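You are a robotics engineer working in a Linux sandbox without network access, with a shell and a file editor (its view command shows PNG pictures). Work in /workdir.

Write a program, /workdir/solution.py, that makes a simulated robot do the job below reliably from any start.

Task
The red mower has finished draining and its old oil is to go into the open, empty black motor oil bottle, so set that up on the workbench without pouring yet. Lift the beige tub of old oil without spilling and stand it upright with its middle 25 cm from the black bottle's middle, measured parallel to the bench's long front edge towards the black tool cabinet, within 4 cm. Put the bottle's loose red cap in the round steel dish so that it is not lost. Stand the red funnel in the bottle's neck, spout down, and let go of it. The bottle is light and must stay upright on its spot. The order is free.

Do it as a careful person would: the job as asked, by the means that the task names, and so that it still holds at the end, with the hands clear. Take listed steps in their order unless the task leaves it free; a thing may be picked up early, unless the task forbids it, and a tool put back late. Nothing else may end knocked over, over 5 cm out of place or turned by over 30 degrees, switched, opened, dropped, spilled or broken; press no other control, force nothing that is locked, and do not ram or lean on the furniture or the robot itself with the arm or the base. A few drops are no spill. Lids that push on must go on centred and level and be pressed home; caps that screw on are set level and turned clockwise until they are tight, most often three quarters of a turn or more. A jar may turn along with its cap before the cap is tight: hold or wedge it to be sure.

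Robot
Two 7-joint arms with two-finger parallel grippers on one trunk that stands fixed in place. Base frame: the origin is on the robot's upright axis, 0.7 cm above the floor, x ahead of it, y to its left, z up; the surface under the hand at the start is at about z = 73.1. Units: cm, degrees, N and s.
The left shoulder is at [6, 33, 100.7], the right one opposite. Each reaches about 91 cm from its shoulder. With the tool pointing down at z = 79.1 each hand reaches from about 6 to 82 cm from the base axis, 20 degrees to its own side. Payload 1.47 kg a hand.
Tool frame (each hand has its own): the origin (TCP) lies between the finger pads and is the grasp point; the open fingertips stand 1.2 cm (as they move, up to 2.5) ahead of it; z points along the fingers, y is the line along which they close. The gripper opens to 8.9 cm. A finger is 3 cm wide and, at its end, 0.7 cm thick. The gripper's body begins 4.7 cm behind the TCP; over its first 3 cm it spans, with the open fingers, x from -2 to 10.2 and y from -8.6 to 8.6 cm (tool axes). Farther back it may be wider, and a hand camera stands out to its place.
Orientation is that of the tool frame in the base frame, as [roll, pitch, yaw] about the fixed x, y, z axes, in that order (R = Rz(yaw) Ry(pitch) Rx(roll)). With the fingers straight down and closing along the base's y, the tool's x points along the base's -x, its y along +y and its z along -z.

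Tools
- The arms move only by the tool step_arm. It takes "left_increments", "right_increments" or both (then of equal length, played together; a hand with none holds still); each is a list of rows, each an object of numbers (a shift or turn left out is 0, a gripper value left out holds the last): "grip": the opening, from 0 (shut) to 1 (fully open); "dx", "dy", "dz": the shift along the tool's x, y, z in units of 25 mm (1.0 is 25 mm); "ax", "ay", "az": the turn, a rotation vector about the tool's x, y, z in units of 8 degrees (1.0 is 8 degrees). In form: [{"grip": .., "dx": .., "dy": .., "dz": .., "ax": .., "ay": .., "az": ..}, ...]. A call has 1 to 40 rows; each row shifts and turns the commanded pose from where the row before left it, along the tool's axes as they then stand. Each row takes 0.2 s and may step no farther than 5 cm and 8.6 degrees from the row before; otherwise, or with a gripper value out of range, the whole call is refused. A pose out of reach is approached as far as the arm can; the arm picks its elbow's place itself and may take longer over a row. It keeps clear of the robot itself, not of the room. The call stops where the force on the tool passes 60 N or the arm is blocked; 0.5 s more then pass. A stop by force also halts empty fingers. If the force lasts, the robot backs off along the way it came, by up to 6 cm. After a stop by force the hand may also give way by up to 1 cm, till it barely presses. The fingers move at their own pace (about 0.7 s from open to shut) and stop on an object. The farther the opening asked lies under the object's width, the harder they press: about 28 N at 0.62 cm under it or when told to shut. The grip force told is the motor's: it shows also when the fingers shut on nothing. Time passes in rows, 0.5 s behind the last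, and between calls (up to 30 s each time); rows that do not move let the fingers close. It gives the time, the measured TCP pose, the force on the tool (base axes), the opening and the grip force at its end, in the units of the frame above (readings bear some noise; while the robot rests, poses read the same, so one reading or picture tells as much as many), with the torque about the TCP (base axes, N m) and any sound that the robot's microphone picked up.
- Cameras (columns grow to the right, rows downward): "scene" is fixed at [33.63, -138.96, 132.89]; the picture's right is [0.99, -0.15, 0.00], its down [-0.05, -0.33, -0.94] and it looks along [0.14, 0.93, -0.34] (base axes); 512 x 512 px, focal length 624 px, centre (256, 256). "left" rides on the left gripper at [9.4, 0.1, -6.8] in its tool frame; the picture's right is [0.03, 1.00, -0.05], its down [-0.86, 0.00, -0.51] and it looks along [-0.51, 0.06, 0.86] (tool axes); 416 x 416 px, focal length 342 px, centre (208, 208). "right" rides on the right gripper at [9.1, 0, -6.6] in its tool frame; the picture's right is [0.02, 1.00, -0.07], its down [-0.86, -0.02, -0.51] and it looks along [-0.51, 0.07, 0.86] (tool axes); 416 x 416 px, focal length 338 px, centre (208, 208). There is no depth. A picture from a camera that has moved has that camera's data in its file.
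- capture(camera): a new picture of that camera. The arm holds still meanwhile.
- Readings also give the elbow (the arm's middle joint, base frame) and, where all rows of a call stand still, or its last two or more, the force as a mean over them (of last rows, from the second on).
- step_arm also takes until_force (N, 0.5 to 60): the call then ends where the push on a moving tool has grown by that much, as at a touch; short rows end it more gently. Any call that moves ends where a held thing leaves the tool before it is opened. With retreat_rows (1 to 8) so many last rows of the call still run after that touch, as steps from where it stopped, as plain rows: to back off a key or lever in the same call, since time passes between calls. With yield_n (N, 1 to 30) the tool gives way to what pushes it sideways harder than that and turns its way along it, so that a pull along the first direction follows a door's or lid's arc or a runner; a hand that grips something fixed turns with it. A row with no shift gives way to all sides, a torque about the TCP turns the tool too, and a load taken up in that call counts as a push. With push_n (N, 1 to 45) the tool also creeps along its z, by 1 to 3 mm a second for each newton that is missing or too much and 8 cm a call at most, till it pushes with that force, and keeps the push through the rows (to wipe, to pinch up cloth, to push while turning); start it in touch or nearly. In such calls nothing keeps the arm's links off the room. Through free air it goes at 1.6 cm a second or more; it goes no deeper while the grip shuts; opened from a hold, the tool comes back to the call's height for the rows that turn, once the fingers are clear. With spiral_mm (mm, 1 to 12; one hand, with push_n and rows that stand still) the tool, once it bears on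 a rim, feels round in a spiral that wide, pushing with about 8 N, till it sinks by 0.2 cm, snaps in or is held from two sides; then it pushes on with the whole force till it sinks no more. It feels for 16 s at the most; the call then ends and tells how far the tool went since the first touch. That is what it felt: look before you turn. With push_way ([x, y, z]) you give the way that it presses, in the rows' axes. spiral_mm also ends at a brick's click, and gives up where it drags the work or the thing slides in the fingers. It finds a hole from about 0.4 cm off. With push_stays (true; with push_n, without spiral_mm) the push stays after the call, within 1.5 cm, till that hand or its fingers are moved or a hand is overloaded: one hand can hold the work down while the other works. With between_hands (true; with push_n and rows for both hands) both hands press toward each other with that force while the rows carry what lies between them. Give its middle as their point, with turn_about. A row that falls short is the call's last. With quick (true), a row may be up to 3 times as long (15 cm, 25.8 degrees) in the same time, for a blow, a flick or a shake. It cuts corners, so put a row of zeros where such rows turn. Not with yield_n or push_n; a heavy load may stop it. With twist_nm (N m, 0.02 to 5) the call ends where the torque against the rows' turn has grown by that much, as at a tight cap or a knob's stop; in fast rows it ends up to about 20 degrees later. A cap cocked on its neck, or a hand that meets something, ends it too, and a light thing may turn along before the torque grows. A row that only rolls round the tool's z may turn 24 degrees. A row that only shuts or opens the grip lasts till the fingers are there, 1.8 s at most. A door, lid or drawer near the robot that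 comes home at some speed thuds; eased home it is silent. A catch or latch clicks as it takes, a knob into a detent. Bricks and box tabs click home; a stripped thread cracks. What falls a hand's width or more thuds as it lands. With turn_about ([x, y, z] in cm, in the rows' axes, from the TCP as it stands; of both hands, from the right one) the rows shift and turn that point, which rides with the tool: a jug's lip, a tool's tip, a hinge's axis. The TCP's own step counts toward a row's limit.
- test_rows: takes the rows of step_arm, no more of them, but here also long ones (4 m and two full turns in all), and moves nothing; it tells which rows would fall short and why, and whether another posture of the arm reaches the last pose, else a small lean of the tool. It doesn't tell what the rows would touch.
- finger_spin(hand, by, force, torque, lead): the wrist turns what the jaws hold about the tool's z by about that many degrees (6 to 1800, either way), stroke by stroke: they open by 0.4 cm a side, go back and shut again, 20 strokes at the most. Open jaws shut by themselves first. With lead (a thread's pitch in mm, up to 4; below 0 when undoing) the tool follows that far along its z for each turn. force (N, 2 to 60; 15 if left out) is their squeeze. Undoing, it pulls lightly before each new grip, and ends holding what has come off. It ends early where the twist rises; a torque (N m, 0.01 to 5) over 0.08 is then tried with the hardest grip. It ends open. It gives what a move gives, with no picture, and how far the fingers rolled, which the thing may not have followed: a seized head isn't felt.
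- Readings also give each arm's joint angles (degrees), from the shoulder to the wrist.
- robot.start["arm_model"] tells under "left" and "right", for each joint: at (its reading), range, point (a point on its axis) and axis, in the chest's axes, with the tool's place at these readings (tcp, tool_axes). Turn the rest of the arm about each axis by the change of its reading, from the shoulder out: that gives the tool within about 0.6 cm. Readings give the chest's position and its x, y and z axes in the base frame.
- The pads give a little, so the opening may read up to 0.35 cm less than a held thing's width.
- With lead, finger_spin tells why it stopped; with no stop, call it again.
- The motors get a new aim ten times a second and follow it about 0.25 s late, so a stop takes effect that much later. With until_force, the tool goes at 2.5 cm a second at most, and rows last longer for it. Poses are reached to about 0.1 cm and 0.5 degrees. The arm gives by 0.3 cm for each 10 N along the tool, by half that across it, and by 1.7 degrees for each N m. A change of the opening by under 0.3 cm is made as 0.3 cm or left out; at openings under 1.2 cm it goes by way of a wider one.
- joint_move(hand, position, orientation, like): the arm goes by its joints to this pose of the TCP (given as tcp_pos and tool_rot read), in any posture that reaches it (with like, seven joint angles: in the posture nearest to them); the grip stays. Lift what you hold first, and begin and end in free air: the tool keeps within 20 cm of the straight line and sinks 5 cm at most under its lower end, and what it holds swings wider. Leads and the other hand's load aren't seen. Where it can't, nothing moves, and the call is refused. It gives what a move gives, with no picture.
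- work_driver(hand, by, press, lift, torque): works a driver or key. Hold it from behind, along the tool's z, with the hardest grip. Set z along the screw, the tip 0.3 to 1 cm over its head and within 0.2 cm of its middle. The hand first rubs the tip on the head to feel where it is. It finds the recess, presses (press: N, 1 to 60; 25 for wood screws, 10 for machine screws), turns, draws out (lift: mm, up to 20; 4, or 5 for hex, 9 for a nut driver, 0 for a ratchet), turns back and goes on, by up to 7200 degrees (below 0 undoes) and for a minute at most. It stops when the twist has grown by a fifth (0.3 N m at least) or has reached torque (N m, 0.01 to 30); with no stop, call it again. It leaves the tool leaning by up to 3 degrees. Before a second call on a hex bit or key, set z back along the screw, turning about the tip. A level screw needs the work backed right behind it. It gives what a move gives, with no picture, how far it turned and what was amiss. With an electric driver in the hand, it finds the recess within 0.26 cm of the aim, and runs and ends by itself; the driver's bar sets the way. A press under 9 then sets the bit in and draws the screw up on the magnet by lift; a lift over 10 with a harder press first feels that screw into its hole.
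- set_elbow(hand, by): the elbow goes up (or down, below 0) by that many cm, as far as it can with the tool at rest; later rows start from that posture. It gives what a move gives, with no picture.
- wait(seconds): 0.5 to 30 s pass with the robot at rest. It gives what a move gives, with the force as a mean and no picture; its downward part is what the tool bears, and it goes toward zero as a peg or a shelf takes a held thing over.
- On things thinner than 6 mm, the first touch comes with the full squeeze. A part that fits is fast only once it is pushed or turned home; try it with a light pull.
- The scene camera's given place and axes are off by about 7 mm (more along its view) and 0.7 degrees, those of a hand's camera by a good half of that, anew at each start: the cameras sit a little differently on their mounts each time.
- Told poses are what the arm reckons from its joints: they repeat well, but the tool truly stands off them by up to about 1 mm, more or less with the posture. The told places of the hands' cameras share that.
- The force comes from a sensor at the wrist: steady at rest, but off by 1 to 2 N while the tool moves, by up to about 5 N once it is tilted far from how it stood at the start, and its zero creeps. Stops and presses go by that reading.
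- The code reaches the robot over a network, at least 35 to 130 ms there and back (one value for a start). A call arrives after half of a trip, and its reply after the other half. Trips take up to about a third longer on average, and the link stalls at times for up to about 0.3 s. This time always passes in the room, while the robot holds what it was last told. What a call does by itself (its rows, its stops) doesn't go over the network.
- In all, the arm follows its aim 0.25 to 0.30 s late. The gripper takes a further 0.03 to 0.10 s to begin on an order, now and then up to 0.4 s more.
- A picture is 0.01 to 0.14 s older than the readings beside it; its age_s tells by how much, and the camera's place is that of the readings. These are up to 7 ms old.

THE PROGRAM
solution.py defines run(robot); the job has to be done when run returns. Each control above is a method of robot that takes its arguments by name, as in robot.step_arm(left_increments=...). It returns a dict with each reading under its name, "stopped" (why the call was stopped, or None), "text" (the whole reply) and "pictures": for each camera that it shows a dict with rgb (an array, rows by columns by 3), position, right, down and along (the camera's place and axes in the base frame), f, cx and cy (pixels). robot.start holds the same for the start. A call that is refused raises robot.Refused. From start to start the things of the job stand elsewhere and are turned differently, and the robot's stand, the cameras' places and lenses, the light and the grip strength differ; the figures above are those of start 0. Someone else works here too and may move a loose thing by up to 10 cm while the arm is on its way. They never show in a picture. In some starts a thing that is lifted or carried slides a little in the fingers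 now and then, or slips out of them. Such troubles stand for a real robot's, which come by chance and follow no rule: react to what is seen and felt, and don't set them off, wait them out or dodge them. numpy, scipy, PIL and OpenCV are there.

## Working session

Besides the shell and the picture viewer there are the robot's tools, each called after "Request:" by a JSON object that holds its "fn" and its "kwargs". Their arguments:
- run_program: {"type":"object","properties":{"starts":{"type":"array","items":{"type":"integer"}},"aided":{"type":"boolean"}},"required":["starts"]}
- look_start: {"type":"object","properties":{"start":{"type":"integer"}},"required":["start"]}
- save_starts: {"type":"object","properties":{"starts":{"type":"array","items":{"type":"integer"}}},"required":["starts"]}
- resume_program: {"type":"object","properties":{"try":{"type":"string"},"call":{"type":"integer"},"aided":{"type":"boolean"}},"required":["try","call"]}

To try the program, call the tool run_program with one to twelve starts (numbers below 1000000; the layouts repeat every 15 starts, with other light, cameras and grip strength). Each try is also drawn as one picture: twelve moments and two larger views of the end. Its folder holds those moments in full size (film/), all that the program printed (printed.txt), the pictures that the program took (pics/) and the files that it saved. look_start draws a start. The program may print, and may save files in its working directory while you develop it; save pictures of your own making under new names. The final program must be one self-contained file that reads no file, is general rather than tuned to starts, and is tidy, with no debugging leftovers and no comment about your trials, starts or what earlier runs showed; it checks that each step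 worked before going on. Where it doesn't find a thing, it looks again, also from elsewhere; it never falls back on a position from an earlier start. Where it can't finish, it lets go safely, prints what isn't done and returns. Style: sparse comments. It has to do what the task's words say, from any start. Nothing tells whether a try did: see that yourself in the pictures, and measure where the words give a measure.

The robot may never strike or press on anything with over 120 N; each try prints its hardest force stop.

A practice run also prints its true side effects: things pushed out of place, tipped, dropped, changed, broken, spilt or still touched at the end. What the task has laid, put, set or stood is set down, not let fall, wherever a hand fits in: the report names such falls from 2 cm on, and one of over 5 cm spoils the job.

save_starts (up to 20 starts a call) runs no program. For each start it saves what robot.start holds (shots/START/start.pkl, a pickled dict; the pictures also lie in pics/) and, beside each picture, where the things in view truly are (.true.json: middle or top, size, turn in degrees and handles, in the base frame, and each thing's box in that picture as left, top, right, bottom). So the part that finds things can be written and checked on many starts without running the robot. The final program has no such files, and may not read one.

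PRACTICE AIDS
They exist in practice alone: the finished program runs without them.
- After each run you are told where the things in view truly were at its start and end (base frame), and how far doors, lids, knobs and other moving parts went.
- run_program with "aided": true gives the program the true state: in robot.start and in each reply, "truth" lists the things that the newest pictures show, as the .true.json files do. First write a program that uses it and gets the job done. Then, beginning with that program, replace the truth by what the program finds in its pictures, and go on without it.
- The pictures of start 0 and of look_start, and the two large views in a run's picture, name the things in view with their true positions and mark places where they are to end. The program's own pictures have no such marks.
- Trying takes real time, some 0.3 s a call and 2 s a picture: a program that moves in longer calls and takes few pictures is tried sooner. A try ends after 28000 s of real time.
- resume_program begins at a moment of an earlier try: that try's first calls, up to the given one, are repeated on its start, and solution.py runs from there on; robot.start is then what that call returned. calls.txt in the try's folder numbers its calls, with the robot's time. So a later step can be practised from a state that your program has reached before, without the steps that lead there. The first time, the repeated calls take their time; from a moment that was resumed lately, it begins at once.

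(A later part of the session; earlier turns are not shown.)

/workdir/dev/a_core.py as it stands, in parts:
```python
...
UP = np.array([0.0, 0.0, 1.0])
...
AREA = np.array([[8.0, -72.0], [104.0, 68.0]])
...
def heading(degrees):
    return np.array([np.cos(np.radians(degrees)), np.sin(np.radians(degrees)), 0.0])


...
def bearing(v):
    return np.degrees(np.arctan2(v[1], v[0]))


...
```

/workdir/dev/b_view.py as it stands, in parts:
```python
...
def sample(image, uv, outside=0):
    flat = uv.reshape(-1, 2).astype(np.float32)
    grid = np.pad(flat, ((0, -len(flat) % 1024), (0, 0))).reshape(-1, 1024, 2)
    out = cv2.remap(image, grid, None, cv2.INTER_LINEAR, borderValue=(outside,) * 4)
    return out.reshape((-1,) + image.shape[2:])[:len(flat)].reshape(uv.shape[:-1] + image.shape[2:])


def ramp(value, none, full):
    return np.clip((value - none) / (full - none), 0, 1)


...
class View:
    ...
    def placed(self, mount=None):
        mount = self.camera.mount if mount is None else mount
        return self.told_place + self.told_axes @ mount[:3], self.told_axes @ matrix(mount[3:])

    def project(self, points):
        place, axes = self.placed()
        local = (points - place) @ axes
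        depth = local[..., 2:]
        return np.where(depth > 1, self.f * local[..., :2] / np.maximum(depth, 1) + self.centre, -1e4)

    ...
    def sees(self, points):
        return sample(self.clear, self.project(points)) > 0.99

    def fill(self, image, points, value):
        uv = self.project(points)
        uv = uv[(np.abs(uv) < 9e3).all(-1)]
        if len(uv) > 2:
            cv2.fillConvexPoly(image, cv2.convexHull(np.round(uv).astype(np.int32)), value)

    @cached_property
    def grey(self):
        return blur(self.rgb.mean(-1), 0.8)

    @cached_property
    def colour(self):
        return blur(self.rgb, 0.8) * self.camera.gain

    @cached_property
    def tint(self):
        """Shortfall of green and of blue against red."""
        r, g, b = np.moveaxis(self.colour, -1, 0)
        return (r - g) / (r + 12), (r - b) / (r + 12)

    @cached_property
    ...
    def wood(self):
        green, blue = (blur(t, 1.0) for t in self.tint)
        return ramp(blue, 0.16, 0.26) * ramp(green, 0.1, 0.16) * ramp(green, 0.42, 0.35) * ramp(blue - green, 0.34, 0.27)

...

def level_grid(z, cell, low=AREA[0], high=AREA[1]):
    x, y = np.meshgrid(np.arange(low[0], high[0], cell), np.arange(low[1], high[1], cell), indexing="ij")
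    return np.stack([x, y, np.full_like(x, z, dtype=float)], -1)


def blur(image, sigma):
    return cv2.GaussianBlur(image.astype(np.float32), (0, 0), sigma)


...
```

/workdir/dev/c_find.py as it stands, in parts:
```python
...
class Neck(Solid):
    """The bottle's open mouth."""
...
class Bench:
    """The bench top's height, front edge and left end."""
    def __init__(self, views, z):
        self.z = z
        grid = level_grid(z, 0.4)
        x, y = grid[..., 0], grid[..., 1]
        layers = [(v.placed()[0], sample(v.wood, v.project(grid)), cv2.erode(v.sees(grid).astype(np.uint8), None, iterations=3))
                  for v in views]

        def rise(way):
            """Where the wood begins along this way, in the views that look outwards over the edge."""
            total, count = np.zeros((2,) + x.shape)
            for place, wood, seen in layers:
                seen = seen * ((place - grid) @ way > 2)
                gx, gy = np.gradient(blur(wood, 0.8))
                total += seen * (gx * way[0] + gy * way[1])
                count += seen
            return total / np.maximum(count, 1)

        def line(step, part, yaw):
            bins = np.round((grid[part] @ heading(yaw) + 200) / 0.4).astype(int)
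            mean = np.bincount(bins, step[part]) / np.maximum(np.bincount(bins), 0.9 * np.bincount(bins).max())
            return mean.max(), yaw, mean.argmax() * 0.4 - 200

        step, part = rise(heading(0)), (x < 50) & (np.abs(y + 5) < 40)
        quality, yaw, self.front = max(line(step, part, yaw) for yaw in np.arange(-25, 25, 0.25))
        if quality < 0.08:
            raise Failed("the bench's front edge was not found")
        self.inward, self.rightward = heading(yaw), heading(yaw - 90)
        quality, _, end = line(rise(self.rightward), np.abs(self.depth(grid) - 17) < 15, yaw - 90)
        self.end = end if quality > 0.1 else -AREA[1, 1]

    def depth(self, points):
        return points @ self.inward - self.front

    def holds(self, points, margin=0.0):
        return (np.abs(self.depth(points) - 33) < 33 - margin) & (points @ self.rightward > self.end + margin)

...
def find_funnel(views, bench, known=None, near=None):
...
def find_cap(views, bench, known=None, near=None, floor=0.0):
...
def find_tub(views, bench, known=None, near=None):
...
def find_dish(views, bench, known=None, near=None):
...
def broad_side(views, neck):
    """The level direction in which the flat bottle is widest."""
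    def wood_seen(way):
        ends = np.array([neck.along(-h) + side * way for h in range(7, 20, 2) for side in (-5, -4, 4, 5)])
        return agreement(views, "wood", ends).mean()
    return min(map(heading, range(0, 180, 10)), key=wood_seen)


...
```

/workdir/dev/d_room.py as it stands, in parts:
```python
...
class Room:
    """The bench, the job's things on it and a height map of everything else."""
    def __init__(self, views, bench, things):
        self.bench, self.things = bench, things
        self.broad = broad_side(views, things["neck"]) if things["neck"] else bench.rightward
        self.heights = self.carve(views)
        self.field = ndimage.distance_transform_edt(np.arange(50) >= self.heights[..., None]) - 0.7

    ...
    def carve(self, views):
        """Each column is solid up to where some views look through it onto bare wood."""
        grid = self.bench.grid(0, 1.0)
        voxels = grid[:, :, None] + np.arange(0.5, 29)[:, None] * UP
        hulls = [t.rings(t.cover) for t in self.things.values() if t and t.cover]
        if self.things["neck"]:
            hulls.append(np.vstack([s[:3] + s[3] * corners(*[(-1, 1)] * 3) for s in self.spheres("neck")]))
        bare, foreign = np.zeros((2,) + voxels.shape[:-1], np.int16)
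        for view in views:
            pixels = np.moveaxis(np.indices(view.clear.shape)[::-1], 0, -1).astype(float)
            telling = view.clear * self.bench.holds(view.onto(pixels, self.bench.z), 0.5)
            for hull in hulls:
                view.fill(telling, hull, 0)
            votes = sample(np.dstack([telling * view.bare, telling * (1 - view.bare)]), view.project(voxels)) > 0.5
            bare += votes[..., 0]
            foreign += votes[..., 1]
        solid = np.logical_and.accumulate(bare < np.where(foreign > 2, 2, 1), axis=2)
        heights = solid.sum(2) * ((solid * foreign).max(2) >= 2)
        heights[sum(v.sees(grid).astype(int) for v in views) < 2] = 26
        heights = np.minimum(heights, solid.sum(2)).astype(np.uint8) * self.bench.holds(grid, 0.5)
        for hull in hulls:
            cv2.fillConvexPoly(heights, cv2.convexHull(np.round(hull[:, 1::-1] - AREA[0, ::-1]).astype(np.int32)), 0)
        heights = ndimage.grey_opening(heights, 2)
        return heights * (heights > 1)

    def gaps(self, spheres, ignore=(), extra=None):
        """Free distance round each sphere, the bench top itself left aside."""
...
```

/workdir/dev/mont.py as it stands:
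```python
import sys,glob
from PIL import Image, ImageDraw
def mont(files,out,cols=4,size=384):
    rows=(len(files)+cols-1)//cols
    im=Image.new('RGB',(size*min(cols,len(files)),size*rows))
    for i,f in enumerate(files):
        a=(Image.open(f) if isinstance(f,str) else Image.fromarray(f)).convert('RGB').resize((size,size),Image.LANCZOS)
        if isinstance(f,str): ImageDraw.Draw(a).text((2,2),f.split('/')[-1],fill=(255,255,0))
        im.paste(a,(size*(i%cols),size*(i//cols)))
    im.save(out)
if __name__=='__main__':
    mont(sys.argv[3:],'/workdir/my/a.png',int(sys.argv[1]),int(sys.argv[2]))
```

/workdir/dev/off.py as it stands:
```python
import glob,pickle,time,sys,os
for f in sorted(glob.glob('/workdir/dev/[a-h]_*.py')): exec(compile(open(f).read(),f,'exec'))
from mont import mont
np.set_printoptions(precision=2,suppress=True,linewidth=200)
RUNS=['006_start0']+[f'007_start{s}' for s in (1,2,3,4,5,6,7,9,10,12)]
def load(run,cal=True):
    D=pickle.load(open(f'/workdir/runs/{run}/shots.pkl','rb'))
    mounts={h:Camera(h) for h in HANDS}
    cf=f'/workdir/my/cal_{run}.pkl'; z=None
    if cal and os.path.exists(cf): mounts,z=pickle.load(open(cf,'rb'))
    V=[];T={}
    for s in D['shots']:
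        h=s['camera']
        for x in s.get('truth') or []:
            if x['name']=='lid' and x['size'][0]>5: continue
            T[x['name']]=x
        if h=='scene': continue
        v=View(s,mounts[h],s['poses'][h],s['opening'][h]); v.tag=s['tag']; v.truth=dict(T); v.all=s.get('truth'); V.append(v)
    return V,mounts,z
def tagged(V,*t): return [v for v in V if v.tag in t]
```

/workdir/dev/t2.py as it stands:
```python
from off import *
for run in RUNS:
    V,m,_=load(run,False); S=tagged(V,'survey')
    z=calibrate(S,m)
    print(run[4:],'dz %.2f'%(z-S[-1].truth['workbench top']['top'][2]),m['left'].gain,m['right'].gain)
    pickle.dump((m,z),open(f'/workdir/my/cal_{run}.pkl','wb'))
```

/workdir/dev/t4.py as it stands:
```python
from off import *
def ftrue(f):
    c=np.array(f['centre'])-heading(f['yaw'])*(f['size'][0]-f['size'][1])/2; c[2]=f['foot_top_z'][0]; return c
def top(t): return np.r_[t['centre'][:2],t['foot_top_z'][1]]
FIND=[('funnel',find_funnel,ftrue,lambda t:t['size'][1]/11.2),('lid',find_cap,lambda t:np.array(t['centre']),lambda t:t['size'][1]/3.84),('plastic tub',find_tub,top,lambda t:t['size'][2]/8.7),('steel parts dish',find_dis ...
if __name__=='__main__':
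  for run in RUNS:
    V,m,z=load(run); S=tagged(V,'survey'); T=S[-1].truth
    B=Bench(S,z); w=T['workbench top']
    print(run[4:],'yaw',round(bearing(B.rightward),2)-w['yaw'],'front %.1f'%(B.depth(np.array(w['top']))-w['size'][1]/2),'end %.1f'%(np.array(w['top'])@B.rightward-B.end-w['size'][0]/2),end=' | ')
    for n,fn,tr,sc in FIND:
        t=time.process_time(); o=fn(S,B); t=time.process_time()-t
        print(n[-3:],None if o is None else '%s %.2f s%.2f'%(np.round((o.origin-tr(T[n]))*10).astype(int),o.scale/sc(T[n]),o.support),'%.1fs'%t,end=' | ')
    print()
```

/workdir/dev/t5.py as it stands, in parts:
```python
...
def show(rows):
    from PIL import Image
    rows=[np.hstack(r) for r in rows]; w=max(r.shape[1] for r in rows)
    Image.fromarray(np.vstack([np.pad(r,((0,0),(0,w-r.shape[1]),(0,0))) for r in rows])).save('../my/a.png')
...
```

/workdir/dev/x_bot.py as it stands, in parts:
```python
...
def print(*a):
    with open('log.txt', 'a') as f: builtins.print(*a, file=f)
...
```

Request:
{"fn": "run_program", "kwargs": {"starts": [8,9,10,11,12,13,14], "aided": true}}

```text
start 8: the program ran to its end; ended at 38 s after 28 calls; force stops 0; side effects: none; picture: runs/009_start8/film.png
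truly, at the start (base frame, cm): funnel middle [39.1, -26.6, 80.6], turned 157.0 degrees; motor oil bottle middle [49.0, 1.3, 85.4], turned -88.0 degrees; jack stand middle [86.7, 17.9, 86.4], turned -108.0 degrees; lid middle [31.1, 7.6, 75.6], turned -94.0 degrees; steel parts dish middle [32.3, 37.6, 76.5], turned -161.0 degrees; plastic tub middle [71.0, -15.9, 78.8], turned -97.0 degrees; workbench top top [57.6, -28.5, 74.5], turned -88.0 degrees; paint can middle [52.8, 31.5, 82.2], turned -15.0 degrees
truly, at the end (base frame, cm): funnel middle [39.1, -26.6, 80.6], turned 157.0 degrees; motor oil bottle middle [49.0, 1.3, 85.4], turned -88.0 degrees; jack stand middle [86.7, 17.9, 86.4], turned -108.0 degrees; lid middle [31.1, 7.6, 75.6], turned -94.0 degrees; steel parts dish middle [32.3, 37.6, 76.5], turned -161.0 degrees; plastic tub middle [71.0, -15.9, 78.8], turned -97.0 degrees; workbench top top [57.6, -28.5, 74.5], turned -88.0 degrees
truly, parts that move: red mower rear right wheel turns from 0 (shut) to 360 (open) degrees: -0 at the start, -0 to -0 on the way, -0 at the end; jack stand post slides from 0 (shut) to 129 (open) mm: 25.4 at the start, 25.4 to 25.4 on the way, 25.4 at the end; jack stand release lever turns from 0 (shut) to 48 (open) degrees: -0 at the start, -0 to -0 on the way, -0 at the end; red mower front right wheel turns from 0 (shut) to 360 (open) degrees: -0 at the start, -0 to -0 on the way, -0 at the end

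start 9: the program ran to its end; ended at 40 s after 28 calls; force stops 0; side effects: none; picture: runs/009_start9/film.png
truly, at the start (base frame, cm): funnel middle [27.2, -34.8, 80.4], turned -79.0 degrees; motor oil bottle middle [54.2, 9.2, 85.2], turned -89.0 degrees; jack stand middle [83.7, 24.4, 86.2], turned -109.0 degrees; lid middle [28.3, 14.0, 75.3], turned -87.0 degrees; steel parts dish middle [36.9, 2.9, 76.3], turned 25.0 degrees; plastic tub middle [69.3, -8.5, 78.8], turned -104.0 degrees; workbench top top [54.6, -21.9, 74.3], turned -89.0 degrees; lid middle [40.8, -49.5, 91.1], turned 131.0 degrees; spray can middle [40.8, -49.5, 83.0], turned 131.0 degrees
truly, at the end (base frame, cm): funnel middle [27.2, -34.8, 80.4], turned -79.0 degrees; motor oil bottle middle [54.2, 9.2, 85.2], turned -89.0 degrees; jack stand middle [83.7, 24.4, 86.2], turned -109.0 degrees; lid middle [28.3, 14.0, 75.3], turned -87.0 degrees; steel parts dish middle [36.9, 2.9, 76.3], turned 25.0 degrees; plastic tub middle [69.3, -8.5, 78.8], turned -104.0 degrees; workbench top top [54.6, -21.9, 74.3], turned -89.0 degrees; lid middle [40.8, -49.5, 91.1], turned 131.0 degrees; lid middle [49.7, 32.4, 89.2], turned -96.0 degrees; spray can middle [40.8, -49.5, 83.0], turned 131.0 degrees; red mower rear right wheel middle [83.1, 30.8, 115.9], turned to 0.0 degrees (shut 0.0, open 360.0)
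truly, parts that move: red mower rear right wheel turns from 0 (shut) to 360 (open) degrees: 0 at the start, 0 to 0 on the way, 0 at the end; red mower front right wheel turns from 0 (shut) to 360 (open) degrees: 0 at the start, 0 to 0 on the way, 0 at the end; jack stand post slides from 0 (shut) to 129 (open) mm: 25.4 at the start, 25.4 to 25.4 on the way, 25.4 at the end; jack stand release lever turns from 0 (shut) to 48 (open) degrees: -0 at the start, -0 to -0 on the way, -0 at the end

start 10: the program ran to its end; ended at 38 s after 28 calls; force stops 0; side effects: none; picture: runs/009_start10/film.png
truly, at the start (base frame, cm): funnel middle [61.1, -26.7, 81.9], turned -55.0 degrees; motor oil bottle middle [53.2, -1.3, 86.8], turned -84.0 degrees; jack stand middle [96.2, 18.7, 87.9], turned -104.0 degrees; lid middle [40.2, 4.7, 76.7], turned -84.0 degrees; steel parts dish middle [63.9, 26.6, 77.7], turned 129.0 degrees; plastic tub middle [83.9, -16.7, 80.2], turned -101.0 degrees; workbench top top [70.1, -30.9, 75.6], turned -84.0 degrees
truly, at the end (base frame, cm): funnel middle [61.1, -26.7, 81.9], turned -55.0 degrees; motor oil bottle middle [53.2, -1.3, 86.8], turned -84.0 degrees; jack stand middle [96.2, 18.7, 87.9], turned -104.0 degrees; lid middle [40.2, 4.7, 76.7], turned -84.0 degrees; steel parts dish middle [63.9, 26.6, 77.7], turned 129.0 degrees; plastic tub middle [83.9, -16.7, 80.2], turned -101.0 degrees; workbench top top [70.1, -30.9, 75.6], turned -84.0 degrees
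truly, parts that move: red mower rear right wheel turns from 0 (shut) to 360 (open) degrees: -0 at the start, -0 to -0 on the way, -0 at the end

start 11: the program ran to its end; ended at 37 s after 28 calls; force stops 0; side effects: none; picture: runs/009_start11/film.png
truly, at the start (base frame, cm): funnel middle [37.4, -8.7, 81.5], turned 92.0 degrees; motor oil bottle middle [55.4, 1.8, 86.4], turned -89.0 degrees; jack stand middle [86.0, 20.2, 87.5], turned -109.0 degrees; lid middle [28.5, 10.1, 76.3], turned -90.0 degrees; steel parts dish middle [45.3, 35.2, 77.3], turned -171.0 degrees; plastic tub middle [71.4, -13.2, 79.8], turned -95.0 degrees; workbench top top [56.2, -27.3, 75.2], turned -89.0 degrees
truly, at the end (base frame, cm): funnel middle [37.4, -8.7, 81.5], turned 92.0 degrees; motor oil bottle middle [55.4, 1.8, 86.4], turned -89.0 degrees; jack stand middle [86.0, 20.2, 87.5], turned -109.0 degrees; lid middle [28.5, 10.1, 76.3], turned -90.0 degrees; steel parts dish middle [45.3, 35.2, 77.3], turned -171.0 degrees; plastic tub middle [71.4, -13.2, 79.8], turned -95.0 degrees; workbench top top [56.2, -27.3, 75.2], turned -89.0 degrees; paint can middle [42.1, -44.4, 83.1], turned 170.0 degrees; lid middle [65.4, 34.8, 90.5], turned -125.0 degrees
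truly, parts that move: red mower rear right wheel turns from 0 (shut) to 360 (open) degrees: -0 at the start, -0 to -0 on the way, -0 at the end; jack stand post slides from 0 (shut) to 132 (open) mm: 26 at the start, 26 to 26 on the way, 26 at the end; jack stand release lever turns from 0 (shut) to 48 (open) degrees: -0 at the start, -0 to -0 on the way, -0 at the end; red mower front right wheel turns from 0 (shut) to 360 (open) degrees: -0 at the start, -0 to -0 on the way, -0 at the end

start 12: the program ran to its end; ended at 38 s after 28 calls; force stops 0; side effects: none; picture: runs/009_start12/film.png
truly, at the start (base frame, cm): funnel middle [35.2, -14.4, 79.9], turned 8.0 degrees; motor oil bottle middle [44.1, 6.0, 84.7], turned -88.0 degrees; jack stand middle [90.4, 23.0, 85.8], turned -108.0 degrees; lid middle [33.6, 12.5, 74.9], turned -84.0 degrees; steel parts dish middle [54.4, 27.6, 75.9], turned 91.0 degrees; plastic tub middle [74.1, -9.0, 78.1], turned -91.0 degrees; workbench top top [61.8, -23.4, 73.9], turned -88.0 degrees; lid middle [57.1, -3.6, 88.7], turned -144.0 degrees
truly, at the end (base frame, cm): funnel middle [35.2, -14.4, 79.9], turned 8.0 degrees; motor oil bottle middle [44.1, 6.0, 84.7], turned -88.0 degrees; jack stand middle [90.4, 23.0, 85.8], turned -108.0 degrees; lid middle [33.6, 12.5, 74.9], turned -84.0 degrees; steel parts dish middle [54.4, 27.6, 75.9], turned 91.0 degrees; plastic tub middle [74.1, -9.0, 78.1], turned -91.0 degrees; workbench top top [61.8, -23.4, 73.9], turned -88.0 degrees; lid middle [49.7, 47.6, 88.7], turned 121.0 degrees; chain lube can middle [49.7, 47.6, 81.7], turned 121.0 degrees
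truly, parts that move: red mower rear right wheel turns from 0 (shut) to 360 (open) degrees: -0 at the start, -0 to -0 on the way, -0 at the end; red mower front right wheel turns from 0 (shut) to 360 (open) degrees: -0 at the start, -0 to -0 on the way, -0 at the end

start 13: the program ran to its end; ended at 39 s after 28 calls; force stops 0; side effects: none; picture: runs/009_start13/film.png
truly, at the start (base frame, cm): funnel middle [31.7, -21.3, 82.9], turned -44.0 degrees; motor oil bottle middle [61.6, 15.2, 87.8], turned -83.0 degrees; jack stand middle [85.5, 32.7, 88.9], turned -103.0 degrees; lid middle [29.7, 17.7, 77.7], turned -83.0 degrees; steel parts dish middle [41.7, 47.9, 78.7], turned 142.0 degrees; plastic tub middle [73.1, -1.9, 81.0], turned -95.0 degrees; workbench top top [60.3, -17.3, 76.6], turned -83.0 degrees
truly, at the end (base frame, cm): funnel middle [31.7, -21.3, 82.9], turned -44.0 degrees; motor oil bottle middle [61.6, 15.2, 87.8], turned -83.0 degrees; jack stand middle [85.5, 32.7, 88.9], turned -103.0 degrees; lid middle [29.7, 17.7, 77.7], turned -83.0 degrees; steel parts dish middle [41.7, 47.9, 78.7], turned 142.0 degrees; plastic tub middle [73.1, -1.9, 81.0], turned -95.0 degrees; workbench top top [60.3, -17.3, 76.6], turned -83.0 degrees; lid middle [50.4, -37.9, 91.9], turned 22.0 degrees; chain lube can middle [50.4, -37.9, 84.7], turned 22.0 degrees; red mower rear right wheel middle [84.3, 39.2, 119.3], turned to -0.0 degrees (shut 0.0, open 360.0)
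truly, parts that move: red mower rear right wheel turns from 0 (shut) to 360 (open) degrees: -0 at the start, -0 to -0 on the way, -0 at the end; jack stand post slides from 0 (shut) to 132 (open) mm: 26 at the start, 26 to 26 on the way, 26 at the end; jack stand release lever turns from 0 (shut) to 48 (open) degrees: -0 at the start, -0 to -0 on the way, -0 at the end; red mower front right wheel turns from 0 (shut) to 360 (open) degrees: -0 at the start, -0 to -0 on the way, -0 at the end

start 14: the program ran to its end; ended at 40 s after 28 calls; force stops 0; side effects: none; picture: runs/009_start14/film.png
truly, at the start (base frame, cm): funnel middle [54.0, -34.1, 83.2], turned -152.0 degrees; motor oil bottle middle [57.9, 7.5, 88.1], turned -88.0 degrees; jack stand middle [98.5, 24.0, 89.2], turned -108.0 degrees; lid middle [41.9, 12.7, 78.0], turned -92.0 degrees; steel parts dish middle [49.8, 28.8, 79.0], turned 89.0 degrees; plastic tub middle [82.5, -9.1, 81.5], turned -103.0 degrees; workbench top top [69.3, -23.9, 76.9], turned -88.0 degrees
truly, at the end (base frame, cm): funnel middle [54.0, -34.1, 83.2], turned -152.0 degrees; motor oil bottle middle [57.9, 7.5, 88.1], turned -88.0 degrees; jack stand middle [98.5, 24.0, 89.2], turned -108.0 degrees; lid middle [41.9, 12.7, 78.0], turned -92.0 degrees; steel parts dish middle [49.8, 28.8, 79.0], turned 89.0 degrees; plastic tub middle [82.5, -9.1, 81.5], turned -103.0 degrees; workbench top top [69.3, -23.9, 76.9], turned -88.0 degrees; lid middle [70.5, 35.6, 92.2], turned -61.0 degrees
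```

```bash
cd /workdir && grep -hE "REFUSED|NO POST|EXTRA" runs/00[89]_*/log.txt | sort | uniq -c; cat runs/008_start0/log.txt | cut -c1-150; cd dev; sed -i "s/^RUNS=.*/OLD=['006_start0']+[f'007_start{s}' for s in (1,2,3,4,5,6,7,9,10,12)]\nRUNS=[f'00{8+(s>7)}_start{s}' for s in range(15)]/" off.py; python3 t2.py; python3 t4.py
```

```text
trav right [ 40. -46. 124.] err [ 0.01 -0.03  0.01] [-0.1  0.1  0.2] dq [-0. -0.  0.  0.  0. -0. -0.] [-0.2, -0.3, 0.3] 8.87 1.5
trav left [ 30.    4.  124.9] err [-0.01 -0.01 -0.08] [-0.   0.1  0. ] dq [-8. -0.  7.  0.  1. -0. -1.] [0.2, -0.1, -0.8] 8.87 1.3
trav left [ 47.9   4.  120.1] err [-0.1  -0.02  0.09] [0.  0.  0.1] dq [-2. -0.  3.  0. -0.  0.  0.] [0.2, -0.1, 0.0] 8.87 2.1
trav left [ 41.9  28.  124. ] err [-0.14  0.04  0.05] [-0.3  0.   0.2] dq [ 0. -0. -0.  0.  0. -0.  0.] [-0.1, -0.2, 0.4] 8.87 1.4
trav left [ 46.   24.  121.9] err [-0.01  0.02 -0.07] [ 0.  -0.1 -0.1] dq [-6. -0.  5.  0.  1. -0. -1.] [0.2, 0.0, 0.0] 8.87 3.1
trav left [ 48.  16. 122.] err [-0.01 -0.02 -0.04] [0. 0. 0.] dq [-2. -0.  2.  0.  0. -0. -0.] [0.1, 0.4, -0.4] 8.87 2.9
trav left [ 52.  24. 122.] err [ 0.03 -0.02  0.  ] [-0.   0.1  0.3] dq [ 3. -0. -3.  0. -0. -0.  0.] [0.1, 0.0, -0.1] 8.87 3.0
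trav left [ 42.   46.  124.1] err [-0.02  0.03  0.06] [-0.1  0.1 -0. ] dq [ 1.  0. -1. -0. -0.  0.  0.] [0.2, 0.1, -0.1] 8.87 2.2
trav right [ 29.9 -14.  125. ] err [-0.07  0.01 -0.03] [ 0.   0.2 -0.1] dq [ 2. -0. -1.  0. -0. -0.  1.] [0.1, 0.2, -0.1] 8.87 6.0
trav right [ 53.9 -12.  119.1] err [-0.09 -0.01  0.06] [-0.1 -0.  -0.1] dq [-0.  0.  0. -0. -0.  0.  0.] [-0.2, 0.0, 0.1] 8.87 2.3
trav right [ 50. -22. 121.] err [ 0.03 -0.04  0.02] [-0.1 -0.1 -0.2] dq [ 6.  0. -6. -0.  0.  0. -0.] [0.1, 0.2, -0.1] 8.87 2.7
trav right [ 46. -26. 122.] err [-0.02  0.04 -0.04] [ 0.2  0.1 -0.1] dq [ 1.  0. -1. -0. -0.  0.  0.] [0.1, -0.1, 0.3] 8.87 3.0
trav right [ 50. -40. 122.] err [-0.02 -0.01  0.  ] [ 0.1  0.  -0.2] dq [ 9.  0. -9. -0.  0.  0. -0.] [-0.3, 0.0, -0.5] 8.87 2.1
trav right [ 40. -46. 124.] err [0.   0.02 0.  ] [-0.1  0.2 -0.1] dq [ 1. -0. -1.  0. -0. -0.  0.] [-0.1, -0.3, 0.2] 8.87 1.9
start0 dz -0.01 [1.   0.99 1.01] [1.   1.03 0.97]
start1 dz 0.31 [1.03 1.03 0.93] [1.06 0.98 0.96]
start2 dz 0.01 [1.01 1.   0.99] [1.05 1.   0.95]
start3 dz 0.11 [1.07 1.02 0.91] [1.03 1.05 0.92]
start4 dz -0.09 [0.98 1.03 0.99] [1.   0.97 1.03]
start5 dz 0.06 [1.07 0.96 0.97] [1.06 0.99 0.95]
start6 dz 0.06 [1.02 0.94 1.04] [1.08 0.97 0.95]
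start7 dz -0.20 [1.08 0.99 0.93] [1.   1.01 0.98]
start8 dz 0.10 [1.05 0.95 1.  ] [1.08 0.92 1.  ]
start9 dz 0.20 [1.01 0.95 1.04] [1.07 0.96 0.97]
start10 dz -0.07 [1.05 1.   0.95] [1.03 1.03 0.94]
start11 dz -0.05 [1.02 0.97 1.01] [1. 1. 1.]
start12 dz 0.04 [0.97 1.   1.04] [1.08 1.   0.92]
start13 dz -0.08 [1.04 1.   0.96] [1.06 1.   0.95]
start14 dz -0.11 [1.09 0.97 0.95] [1.   1.01 0.99]
start0 yaw 0.0 front 0.1 end 4.1 | nel [-1  2  0] 1.00 s0.91 0.1s | lid [0 1 0] 1.00 s0.98 0.3s | tub [ 0  2 -1] 1.00 s0.88 0.3s | ish [ 3 -2  0] 1.01 s0.48 0.4s | tle [  0   1 -13] 0.99 s0.97 0.2s | 
start1 yaw -0.25 front 0.1 end 4.2 | nel [-1  1  3] 1.01 s0.93 0.2s | lid [0 0 3] 0.98 s0.98 0.2s | tub [-1  0  3] 1.00 s0.85 0.2s | ish [ 2 -2  3] 1.00 s0.52 0.4s | tle [ -1   0 -10] 1.00 s0.98 0.2s | 
start2 yaw -0.75 front 0.7 end 4.0 | nel [0 1 0] 1.00 s0.94 0.1s | lid [-1  0  0] 0.97 s1.00 0.2s | tub [ 0  0 -1] 1.01 s0.85 0.2s | ish [-1 -4  1] 1.01 s0.52 0.4s | tle [  0  -2 -13] 0.99 s0.81 0.2s | 
start3 yaw 4.25 front 0.7 end 5.8 | nel [1 1 2] 1.00 s0.90 0.8s | lid [2 0 0] 1.00 s0.99 0.3s | tub [1 0 1] 1.00 s0.79 0.2s | ish [ 4 -4  2] 1.02 s0.47 0.4s | tle [  2   0 -11] 1.00 s0.86 0.2s | 
start4 yaw -0.75 front 5.0 end 4.2 | nel [ 0  0 -1] 1.01 s0.86 1.1s | lid [0 1 0] 0.98 s0.98 0.2s | tub [ 1  0 -1] 1.01 s0.80 0.2s | ish [ 2 -2  0] 1.01 s0.54 0.4s | tle None 0.1s | 
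start5 yaw -0.25 front 0.1 end 4.0 | nel [ 0 -1  1] 1.00 s0.90 0.1s | lid [ 0 -1  0] 0.97 s0.99 0.3s | tub [1 0 0] 1.00 s0.88 0.2s | ish [ 2 -3  1] 1.00 s0.51 0.4s | tle [  0  -1 -12] 1.00 s0.93 0.2s | 
start6 yaw -4.75 front 4.8 end 2.1 | nel [0 0 1] 1.00 s0.91 0.1s | lid [0 0 0] 0.97 s0.98 0.2s | tub [0 1 1] 1.01 s0.87 0.2s | ish [6 2 1] 1.01 s0.52 0.4s | tle [  0   2 -12] 1.00 s0.87 0.2s | 
start7 yaw 0.0 front 0.3 end 4.4 | nel [-1  0 -1] 1.01 s0.89 0.6s | lid [-1  1 -2] 0.97 s1.00 0.3s | tub [ 0  0 -2] 1.01 s0.87 0.2s | ish [ 0 -2  1] 1.07 s0.55 0.4s | tle [  1  -1 -16] 1.00 s0.80 0.2s | 
start8 yaw -0.5 front 0.3 end 4.1 | nel [-1  1  1] 1.00 s0.92 0.1s | lid [-2  0  1] 0.98 s0.96 0.1s | tub [-2  1  1] 1.01 s0.92 0.2s | ish [ 0 -1  1] 1.01 s0.49 0.4s | tle [  0   1 -11] 1.00 s0.95 0.2s | 
start9 yaw -1.5 front 3.4 end 3.5 | nel [1 0 2] 1.01 s0.88 1.1s | lid [1 0 3] 0.96 s0.95 0.3s | tub [-1  1  3] 1.00 s0.90 0.2s | ish [ 2 -2  2] 1.01 s0.51 0.4s | tle [  0   0 -10] 1.00 s0.89 0.2s | 
start10 yaw -0.25 front 0.5 end 4.5 | nel [-1  0  0] 0.99 s0.88 1.0s | lid [ 0  0 -1] 0.96 s1.00 0.3s | tub [ 0  0 -2] 1.02 s0.90 0.2s | ish [-4 -2 -1] 0.98 s0.47 0.4s | tle [  0   0 -13] 0.99 s0.97 0.2s | 
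start11 yaw 1.25 front 0.1 end 4.6 | nel [0 1 0] 0.99 s0.94 0.1s | lid [ 0  0 -1] 0.97 s0.99 0.1s | tub [ 1  1 -1] 1.01 s0.91 0.2s | ish [ 2 -4  1] 1.04 s0.57 0.4s | tle [  0   1 -13] 0.99 s0.90 0.2s | 
start12 yaw -0.25 front 0.6 end 3.9 | nel [-2  0  1] 1.00 s0.91 0.1s | lid [-1 -1  1] 0.96 s0.93 0.2s | tub [ 0 -1 -1] 1.01 s0.87 0.2s | ish [ 1 -3  1] 1.01 s0.51 0.4s | tle [  0  -1 -13] 0.99 s0.92 0.2s | 
start13 yaw -6.75 front 6.8 end 2.7 | nel [ 0 -1 -1] 1.00 s0.92 0.1s | lid [ 0  0 -1] 0.97 s1.00 0.1s | tub [ 0  0 -1] 1.01 s0.90 0.2s | ish [ 2 -5  1] 1.04 s0.50 0.3s | tle [  0   0 -13] 1.00 s0.87 0.1s | 
start14 yaw 0.0 front 0.2 end 4.2 | nel [-1  1 -1] 1.01 s0.92 0.1s | lid [ 0  0 -1] 0.97 s0.97 0.2s | tub [ 0  0 -2] 1.01 s0.84 0.2s | ish [ 2 -3  1] 1.04 s0.49 0.3s | tle [  0   0 -14] 0.99 s0.98 0.2s | 
```

```bash
cd /workdir/dev && cat > t8.py <<'EOF'
from t5 import *
rows=[]
for s in (3,6,13):
    V,m,z=load(RUNS[s]); S=tagged(V,'survey'); w=S[-1].truth['workbench top']
    g=level_grid(z,0.4,(5,-60),(45,60))
    r=[]
    for v in S:
        m=v.sees(g)
        if m[15:50].mean()<0.1: continue
        im=(np.clip(sample(v.colour,v.project(g))/255,0,1)**0.6*255*m[...,None]).astype(np.uint8)
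        d=(g-np.array(w['top']))@heading(w['yaw']+90)+w['size'][1]/2
        e=(np.abs(d)<0.2); e[:,np.arange(e.shape[1])%20>1]=0
        im[e]=(0,255,0)
        r.append(im)
    rows+=[r[:4],r[4:8]] if len(r)>4 else [r]
show(rows)
EOF
python3 t8.py
```

```text
(no output)
```

View /workdir/my/a.png

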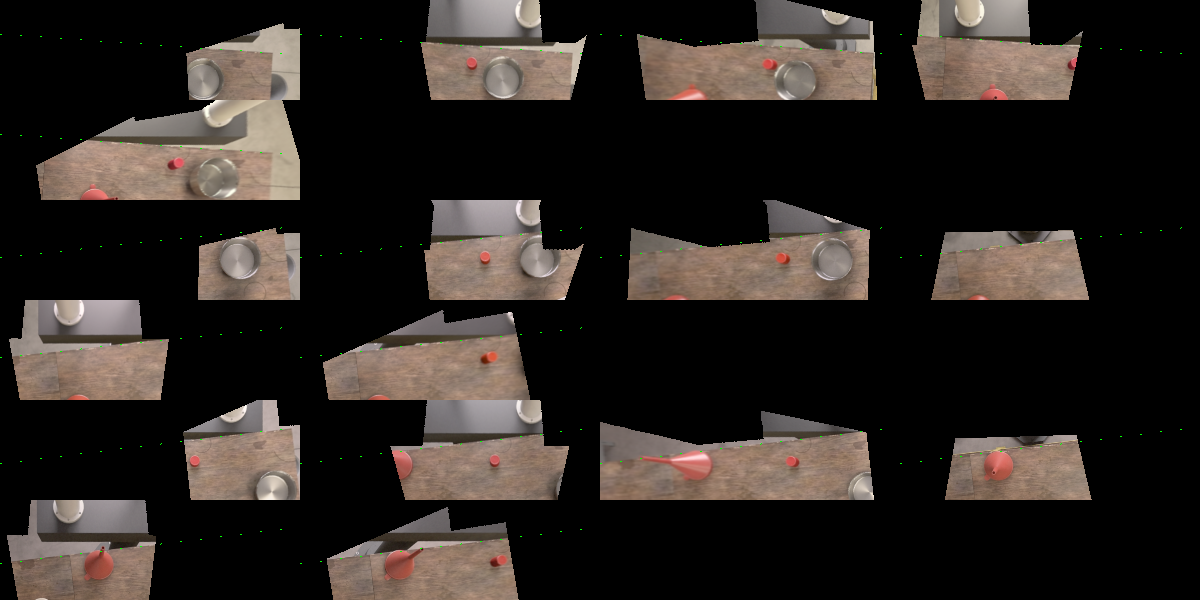

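```bash
cd /workdir/dev && python3 - <<'EOF'
s=open('c_find.py').read()
s=s.replace("""        layers = [(v.placed()[0], sample(v.wood, v.project(grid)), cv2.erode(v.sees(grid).astype(np.uint8), None, iterations=3))
                  for v in views]
""","""        layers = [(v.placed()[0], sample(v.wood * ramp(v.shade, 0.45, 0.7), v.project(grid)),
                   cv2.erode(v.sees(grid).astype(np.uint8), None, iterations=3)) for v in views]
""")
open('c_find.py','w').write(s)
s=open('b_view.py').read()
s=s.replace('''    @cached_property
    def neutral(self):''','''    @cached_property
    def shade(self):
        """Brightness against that of the wood."""
        return self.grey / np.median(np.r_[self.grey[self.wood > 0.5], 70])

    @cached_property
    def neutral(self):''')
open('b_view.py','w').write(s)
EOF
cat > t9.py <<'EOF'
from t4 import *
for run in RUNS:
    V,m,z=load(run); S=tagged(V,'survey'); T=S[-1].truth
    B=Bench(S,z); w=T['workbench top']
    print(run[4:],'yaw',round(bearing(B.rightward),2)-w['yaw'],'front %.1f'%(B.depth(np.array(w['top']))-w['size'][1]/2),'end %.1f'%(np.array(w['top'])@B.rightward-B.end-w['size'][0]/2),w['size'],[int(np.median(v.grey[v.wood>.5])) for v in S])
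EOF
python3 t9.py
cat > t10.py <<'EOF'
from t5 import *
import sys
V,m,z=load(RUNS[int(sys.argv[1])]); S=tagged(V,'survey')
ims=[]
for i in map(int,sys.argv[2:]):
    v=S[i]; im=(np.clip(v.colour/255,0,1)**0.7*255).astype(np.uint8)
    o=im.copy(); o[v.bare>0.5]//=3; o[v.bare>0.5,1]+=90
    ims.append(np.vstack([cv2.resize(a,(312,312),interpolation=cv2.INTER_AREA) for a in (im,o)]))
show([ims])
EOF
python3 t10.py 4 0 1 5 8
```

```text
start0 yaw 0.0 front 0.1 end 4.1 [144.8, 68.0] [56, 49, 57, 63, 57, 51, 57, 66, 68, 58, 73, 76, 63]
start1 yaw -0.25 front 0.1 end 4.2 [145.5, 68.4] [88, 68, 89, 90, 81, 60, 75, 79, 66, 68, 83, 81, 68]
start2 yaw -0.25 front 0.5 end 4.2 [153.1, 71.9] [76, 75, 81, 94, 93, 62, 67, 64, 51, 62, 79, 69, 62]
start3 yaw 0.25 front 0.0 end 4.2 [151.7, 71.2] [69, 63, 80, 74, 78, 60, 75, 76, 64, 66, 74, 79, 64]
start4 yaw -0.5 front 0.1 end 4.1 [145.4, 68.3] [78, 68, 94, 91, 76, 66, 78, 80, 63, 66, 80, 79, 66]
start5 yaw 0.25 front 0.3 end 4.1 [145.8, 68.5] [79, 68, 89, 86, 95, 58, 86, 81, 66, 74, 76, 85, 68]
start6 yaw 0.0 front 0.2 end 4.1 [152.5, 71.6] [76, 59, 70, 87, 82, 47, 68, 71, 55, 62, 81, 72, 61]
start7 yaw 0.0 front 0.3 end 4.4 [145.2, 68.2] [68, 62, 71, 60, 63, 54, 65, 67, 67, 62, 66, 70, 61]
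start8 yaw -0.5 front 0.3 end 4.1 [145.4, 68.3] [89, 73, 70, 89, 88, 76, 77, 68, 58, 60, 70, 79, 66]
start9 yaw 0.5 front 0.3 end 3.8 [145.4, 68.3] [76, 61, 87, 93, 87, 55, 81, 79, 62, 66, 65, 74, 61]
start10 yaw -0.25 front 0.5 end 4.5 [149.0, 70.0] [69, 64, 78, 78, 80, 65, 69, 73, 54, 64, 75, 79, 69]
start11 yaw 0.5 front 0.1 end 4.3 [149.0, 70.0] [79, 64, 76, 96, 86, 62, 71, 82, 61, 63, 74, 75, 63]
start12 yaw -0.25 front 0.6 end 3.9 [145.1, 68.2] [72, 63, 80, 85, 79, 63, 86, 63, 61, 57, 65, 69, 59]
start13 yaw -0.25 front 0.4 end 4.2 [149.0, 70.0] [81, 66, 78, 87, 76, 59, 78, 70, 58, 58, 61, 69, 59]
start14 yaw 0.0 front 0.2 end 4.2 [149.0, 70.0] [63, 59, 72, 74, 68, 55, 64, 66, 62, 63, 73, 64, 60]
```

View /workdir/my/a.png

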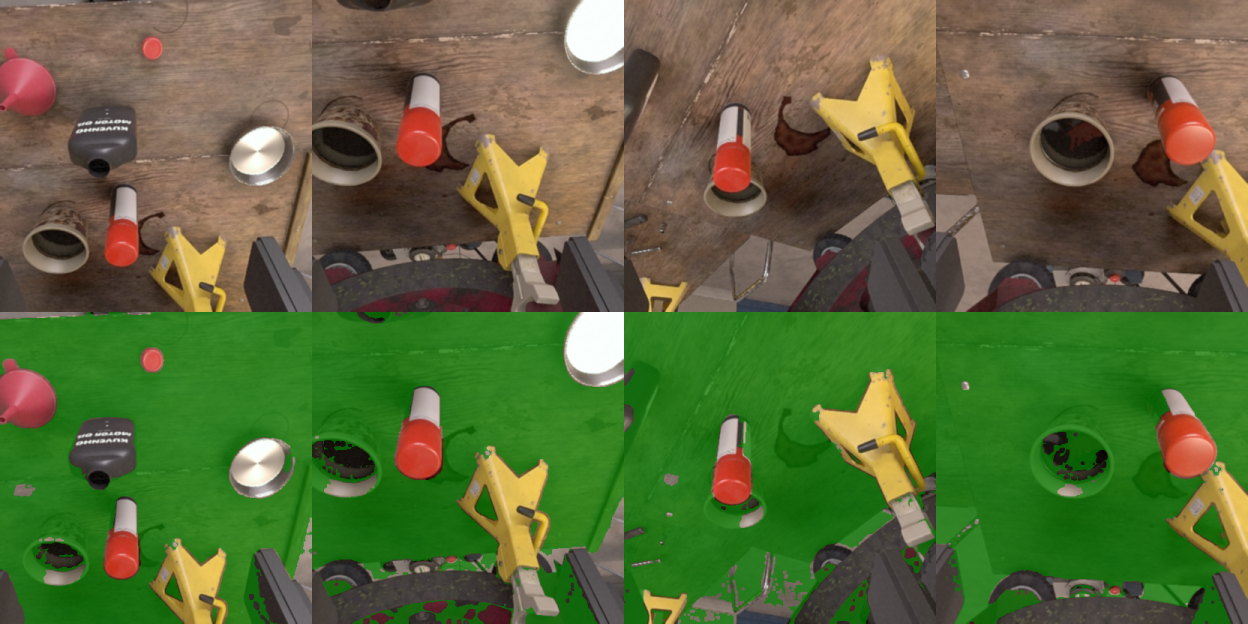

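```bash
cd /workdir/dev && python3 - <<'EOF'
s=open('b_view.py').read()
a=s.index('''    @cached_property
    def bare(self):'''); b=s.index('def level_grid')
s=s[:a]+'''    @cached_property
    def bare(self):
        return cv2.erode(((self.wood > 0.5) & (self.shade > 0.55) & (self.shade < 1.6)).astype(np.float32), None, iterations=2)

    @cached_property
    def foreign(self):
        """Neither wood nor a stain or shadow on it."""
        green, blue = (blur(t, 1.5) for t in self.tint)
        stain = (self.shade < 0.6) & (green > 0.14) & (green < 0.55) & (blue > 0.2)
        return (((self.wood < 0.3) & ~stain) | (self.shade > 1.9)).astype(np.float32)


'''+s[b:]
open('b_view.py','w').write(s)
s=open('d_room.py').read()
s=s.replace("telling * (1 - view.bare)","telling * view.foreign")
a=s.index("        solid = np.logical_and.acc"); b=s.index("        for hull in hulls:\n            cv2.fill")
s=s[:a]+'''        empty = bare > foreign // 3
        evidence = np.where(empty, -0.4, np.where(foreign >= 2, 1.0, -0.05))
        heights = np.pad(evidence, ((0, 0), (0, 0), (1, 0))).cumsum(2).argmax(2)
        unseen = sum(v.sees(grid).astype(int) for v in views) < 2
        heights[unseen] = np.logical_and.accumulate(~empty[unseen], axis=1).sum(1)
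        heights = heights.astype(np.uint8) * self.bench.holds(grid, 0.5)
'''+s[b:]
s=s.replace('''        self.broad = broad_side(views, things["neck"]) if things["neck"] else bench.rightward\n''','').replace("self.broad","self.bench.rightward")
open('d_room.py','w').write(s)
EOF
cat > t7.py <<'EOF'
from t5 import *
def mapimg(S,R):
    g=level_grid(R.bench.z,0.45)
    im=np.dstack([sum(v.sees(g)*sample(v.colour[...,c],v.project(g)) for v in S) for c in range(3)])/np.maximum(1,sum(v.sees(g)*1 for v in S))[...,None]
    h=cv2.resize(R.heights,im.shape[1::-1],interpolation=cv2.INTER_NEAREST)
    col=cv2.applyColorMap((h*8).astype(np.uint8),cv2.COLORMAP_TURBO)[...,::-1]
    im=np.clip(np.where(h[...,None]>0,col,im*1.2),0,255).astype(np.uint8).copy()
    return im
def clutter(V):
    out={}
    for v in V:
        for x in v.all or []:
            if x['name'] in('paint can','spray can','chain lube can','kitchen roll') or (x['name']=='lid' and x['size'][0]>5):
                k=tuple(np.round(x['centre'][:2]).astype(int).tolist())
                if k not in out or x['foot_top_z'][1]>out[k]['foot_top_z'][1]: out[k]=x
    return out.values()
if __name__=='__main__':
  ims=[]
  for run in RUNS:
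    V,m,z=load(run); S=tagged(V,'survey'); T=S[-1].truth; B=Bench(S,z)
    th=dict(funnel=find_funnel(S,B),cap=find_cap(S,B),dish=find_dish(S,B),tub=find_tub(S,B),neck=Neck(top(T['motor oil bottle'])-1.2*UP,UP,T['motor oil bottle']['size'][2]/21.7))
    t=time.process_time(); R=Room(S,B,th); print(run[4:],'%.1fs'%(time.process_time()-t),end=' ')
    im=mapimg(S,R)
    for x in clutter(S):
        c=np.array(x['centre']); r=min(x['size'][:2])/2; H=x['foot_top_z'][1]-z
        cv2.circle(im,tuple(((c[:2]-AREA[0]+.5)/0.45)[::-1].round().astype(int).tolist()),int(r/0.45),(255,255,255),1)
        ring=np.array([np.r_[c[:2]+r*heading(a)[:2],z+hh,0] for a in range(0,360,20) for hh in (H-0.3,H/2)])
        R2=R.things; R.things={k:None for k in R2}; g=R.gaps(ring); R.things=R2
        i,j=np.round(c[:2]-AREA[0]).astype(int)
        print('%s H%.0f/%d miss %.1f;'%(x['name'][:5],H,R.heights[min(i,95),np.clip(j,0,139)],g.max()),end=' ')
    print()
    ims.append(im)
  show([ims[i:i+4] for i in (0,4,8,12)])
EOF
python3 t7.py
```

```text
start0 0.4s kitch H23/26 miss 1.3; 
start1 0.3s paint H15/29 miss 2.8; paint H16/23 miss 0.2; lid H17/11 miss 5.7; 
start2 0.3s paint H17/23 miss 2.6; 
start3 0.3s lid H18/21 miss 0.4; paint H16/25 miss 0.0; 
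start4 0.3s paint H15/19 miss 2.0; lid H19/22 miss -0.2; 
start5 0.3s 
start6 0.3s kitch H23/28 miss 1.9; 
start7 0.3s kitch H23/21 miss 4.1; 
start8 0.3s paint H15/25 miss 0.1; 
start9 0.3s lid H19/21 miss 0.6; lid H17/22 miss 0.2; 
start10 0.3s 
start11 0.3s paint H16/29 miss 0.2; lid H18/21 miss 0.4; 
start12 0.3s lid H17/20 miss 0.1; lid H17/9 miss 5.9; kitch H22/19 miss 4.9; 
start13 0.3s lid H18/22 miss 0.4; 
start14 0.3s lid H18/17 miss 2.6; 
```

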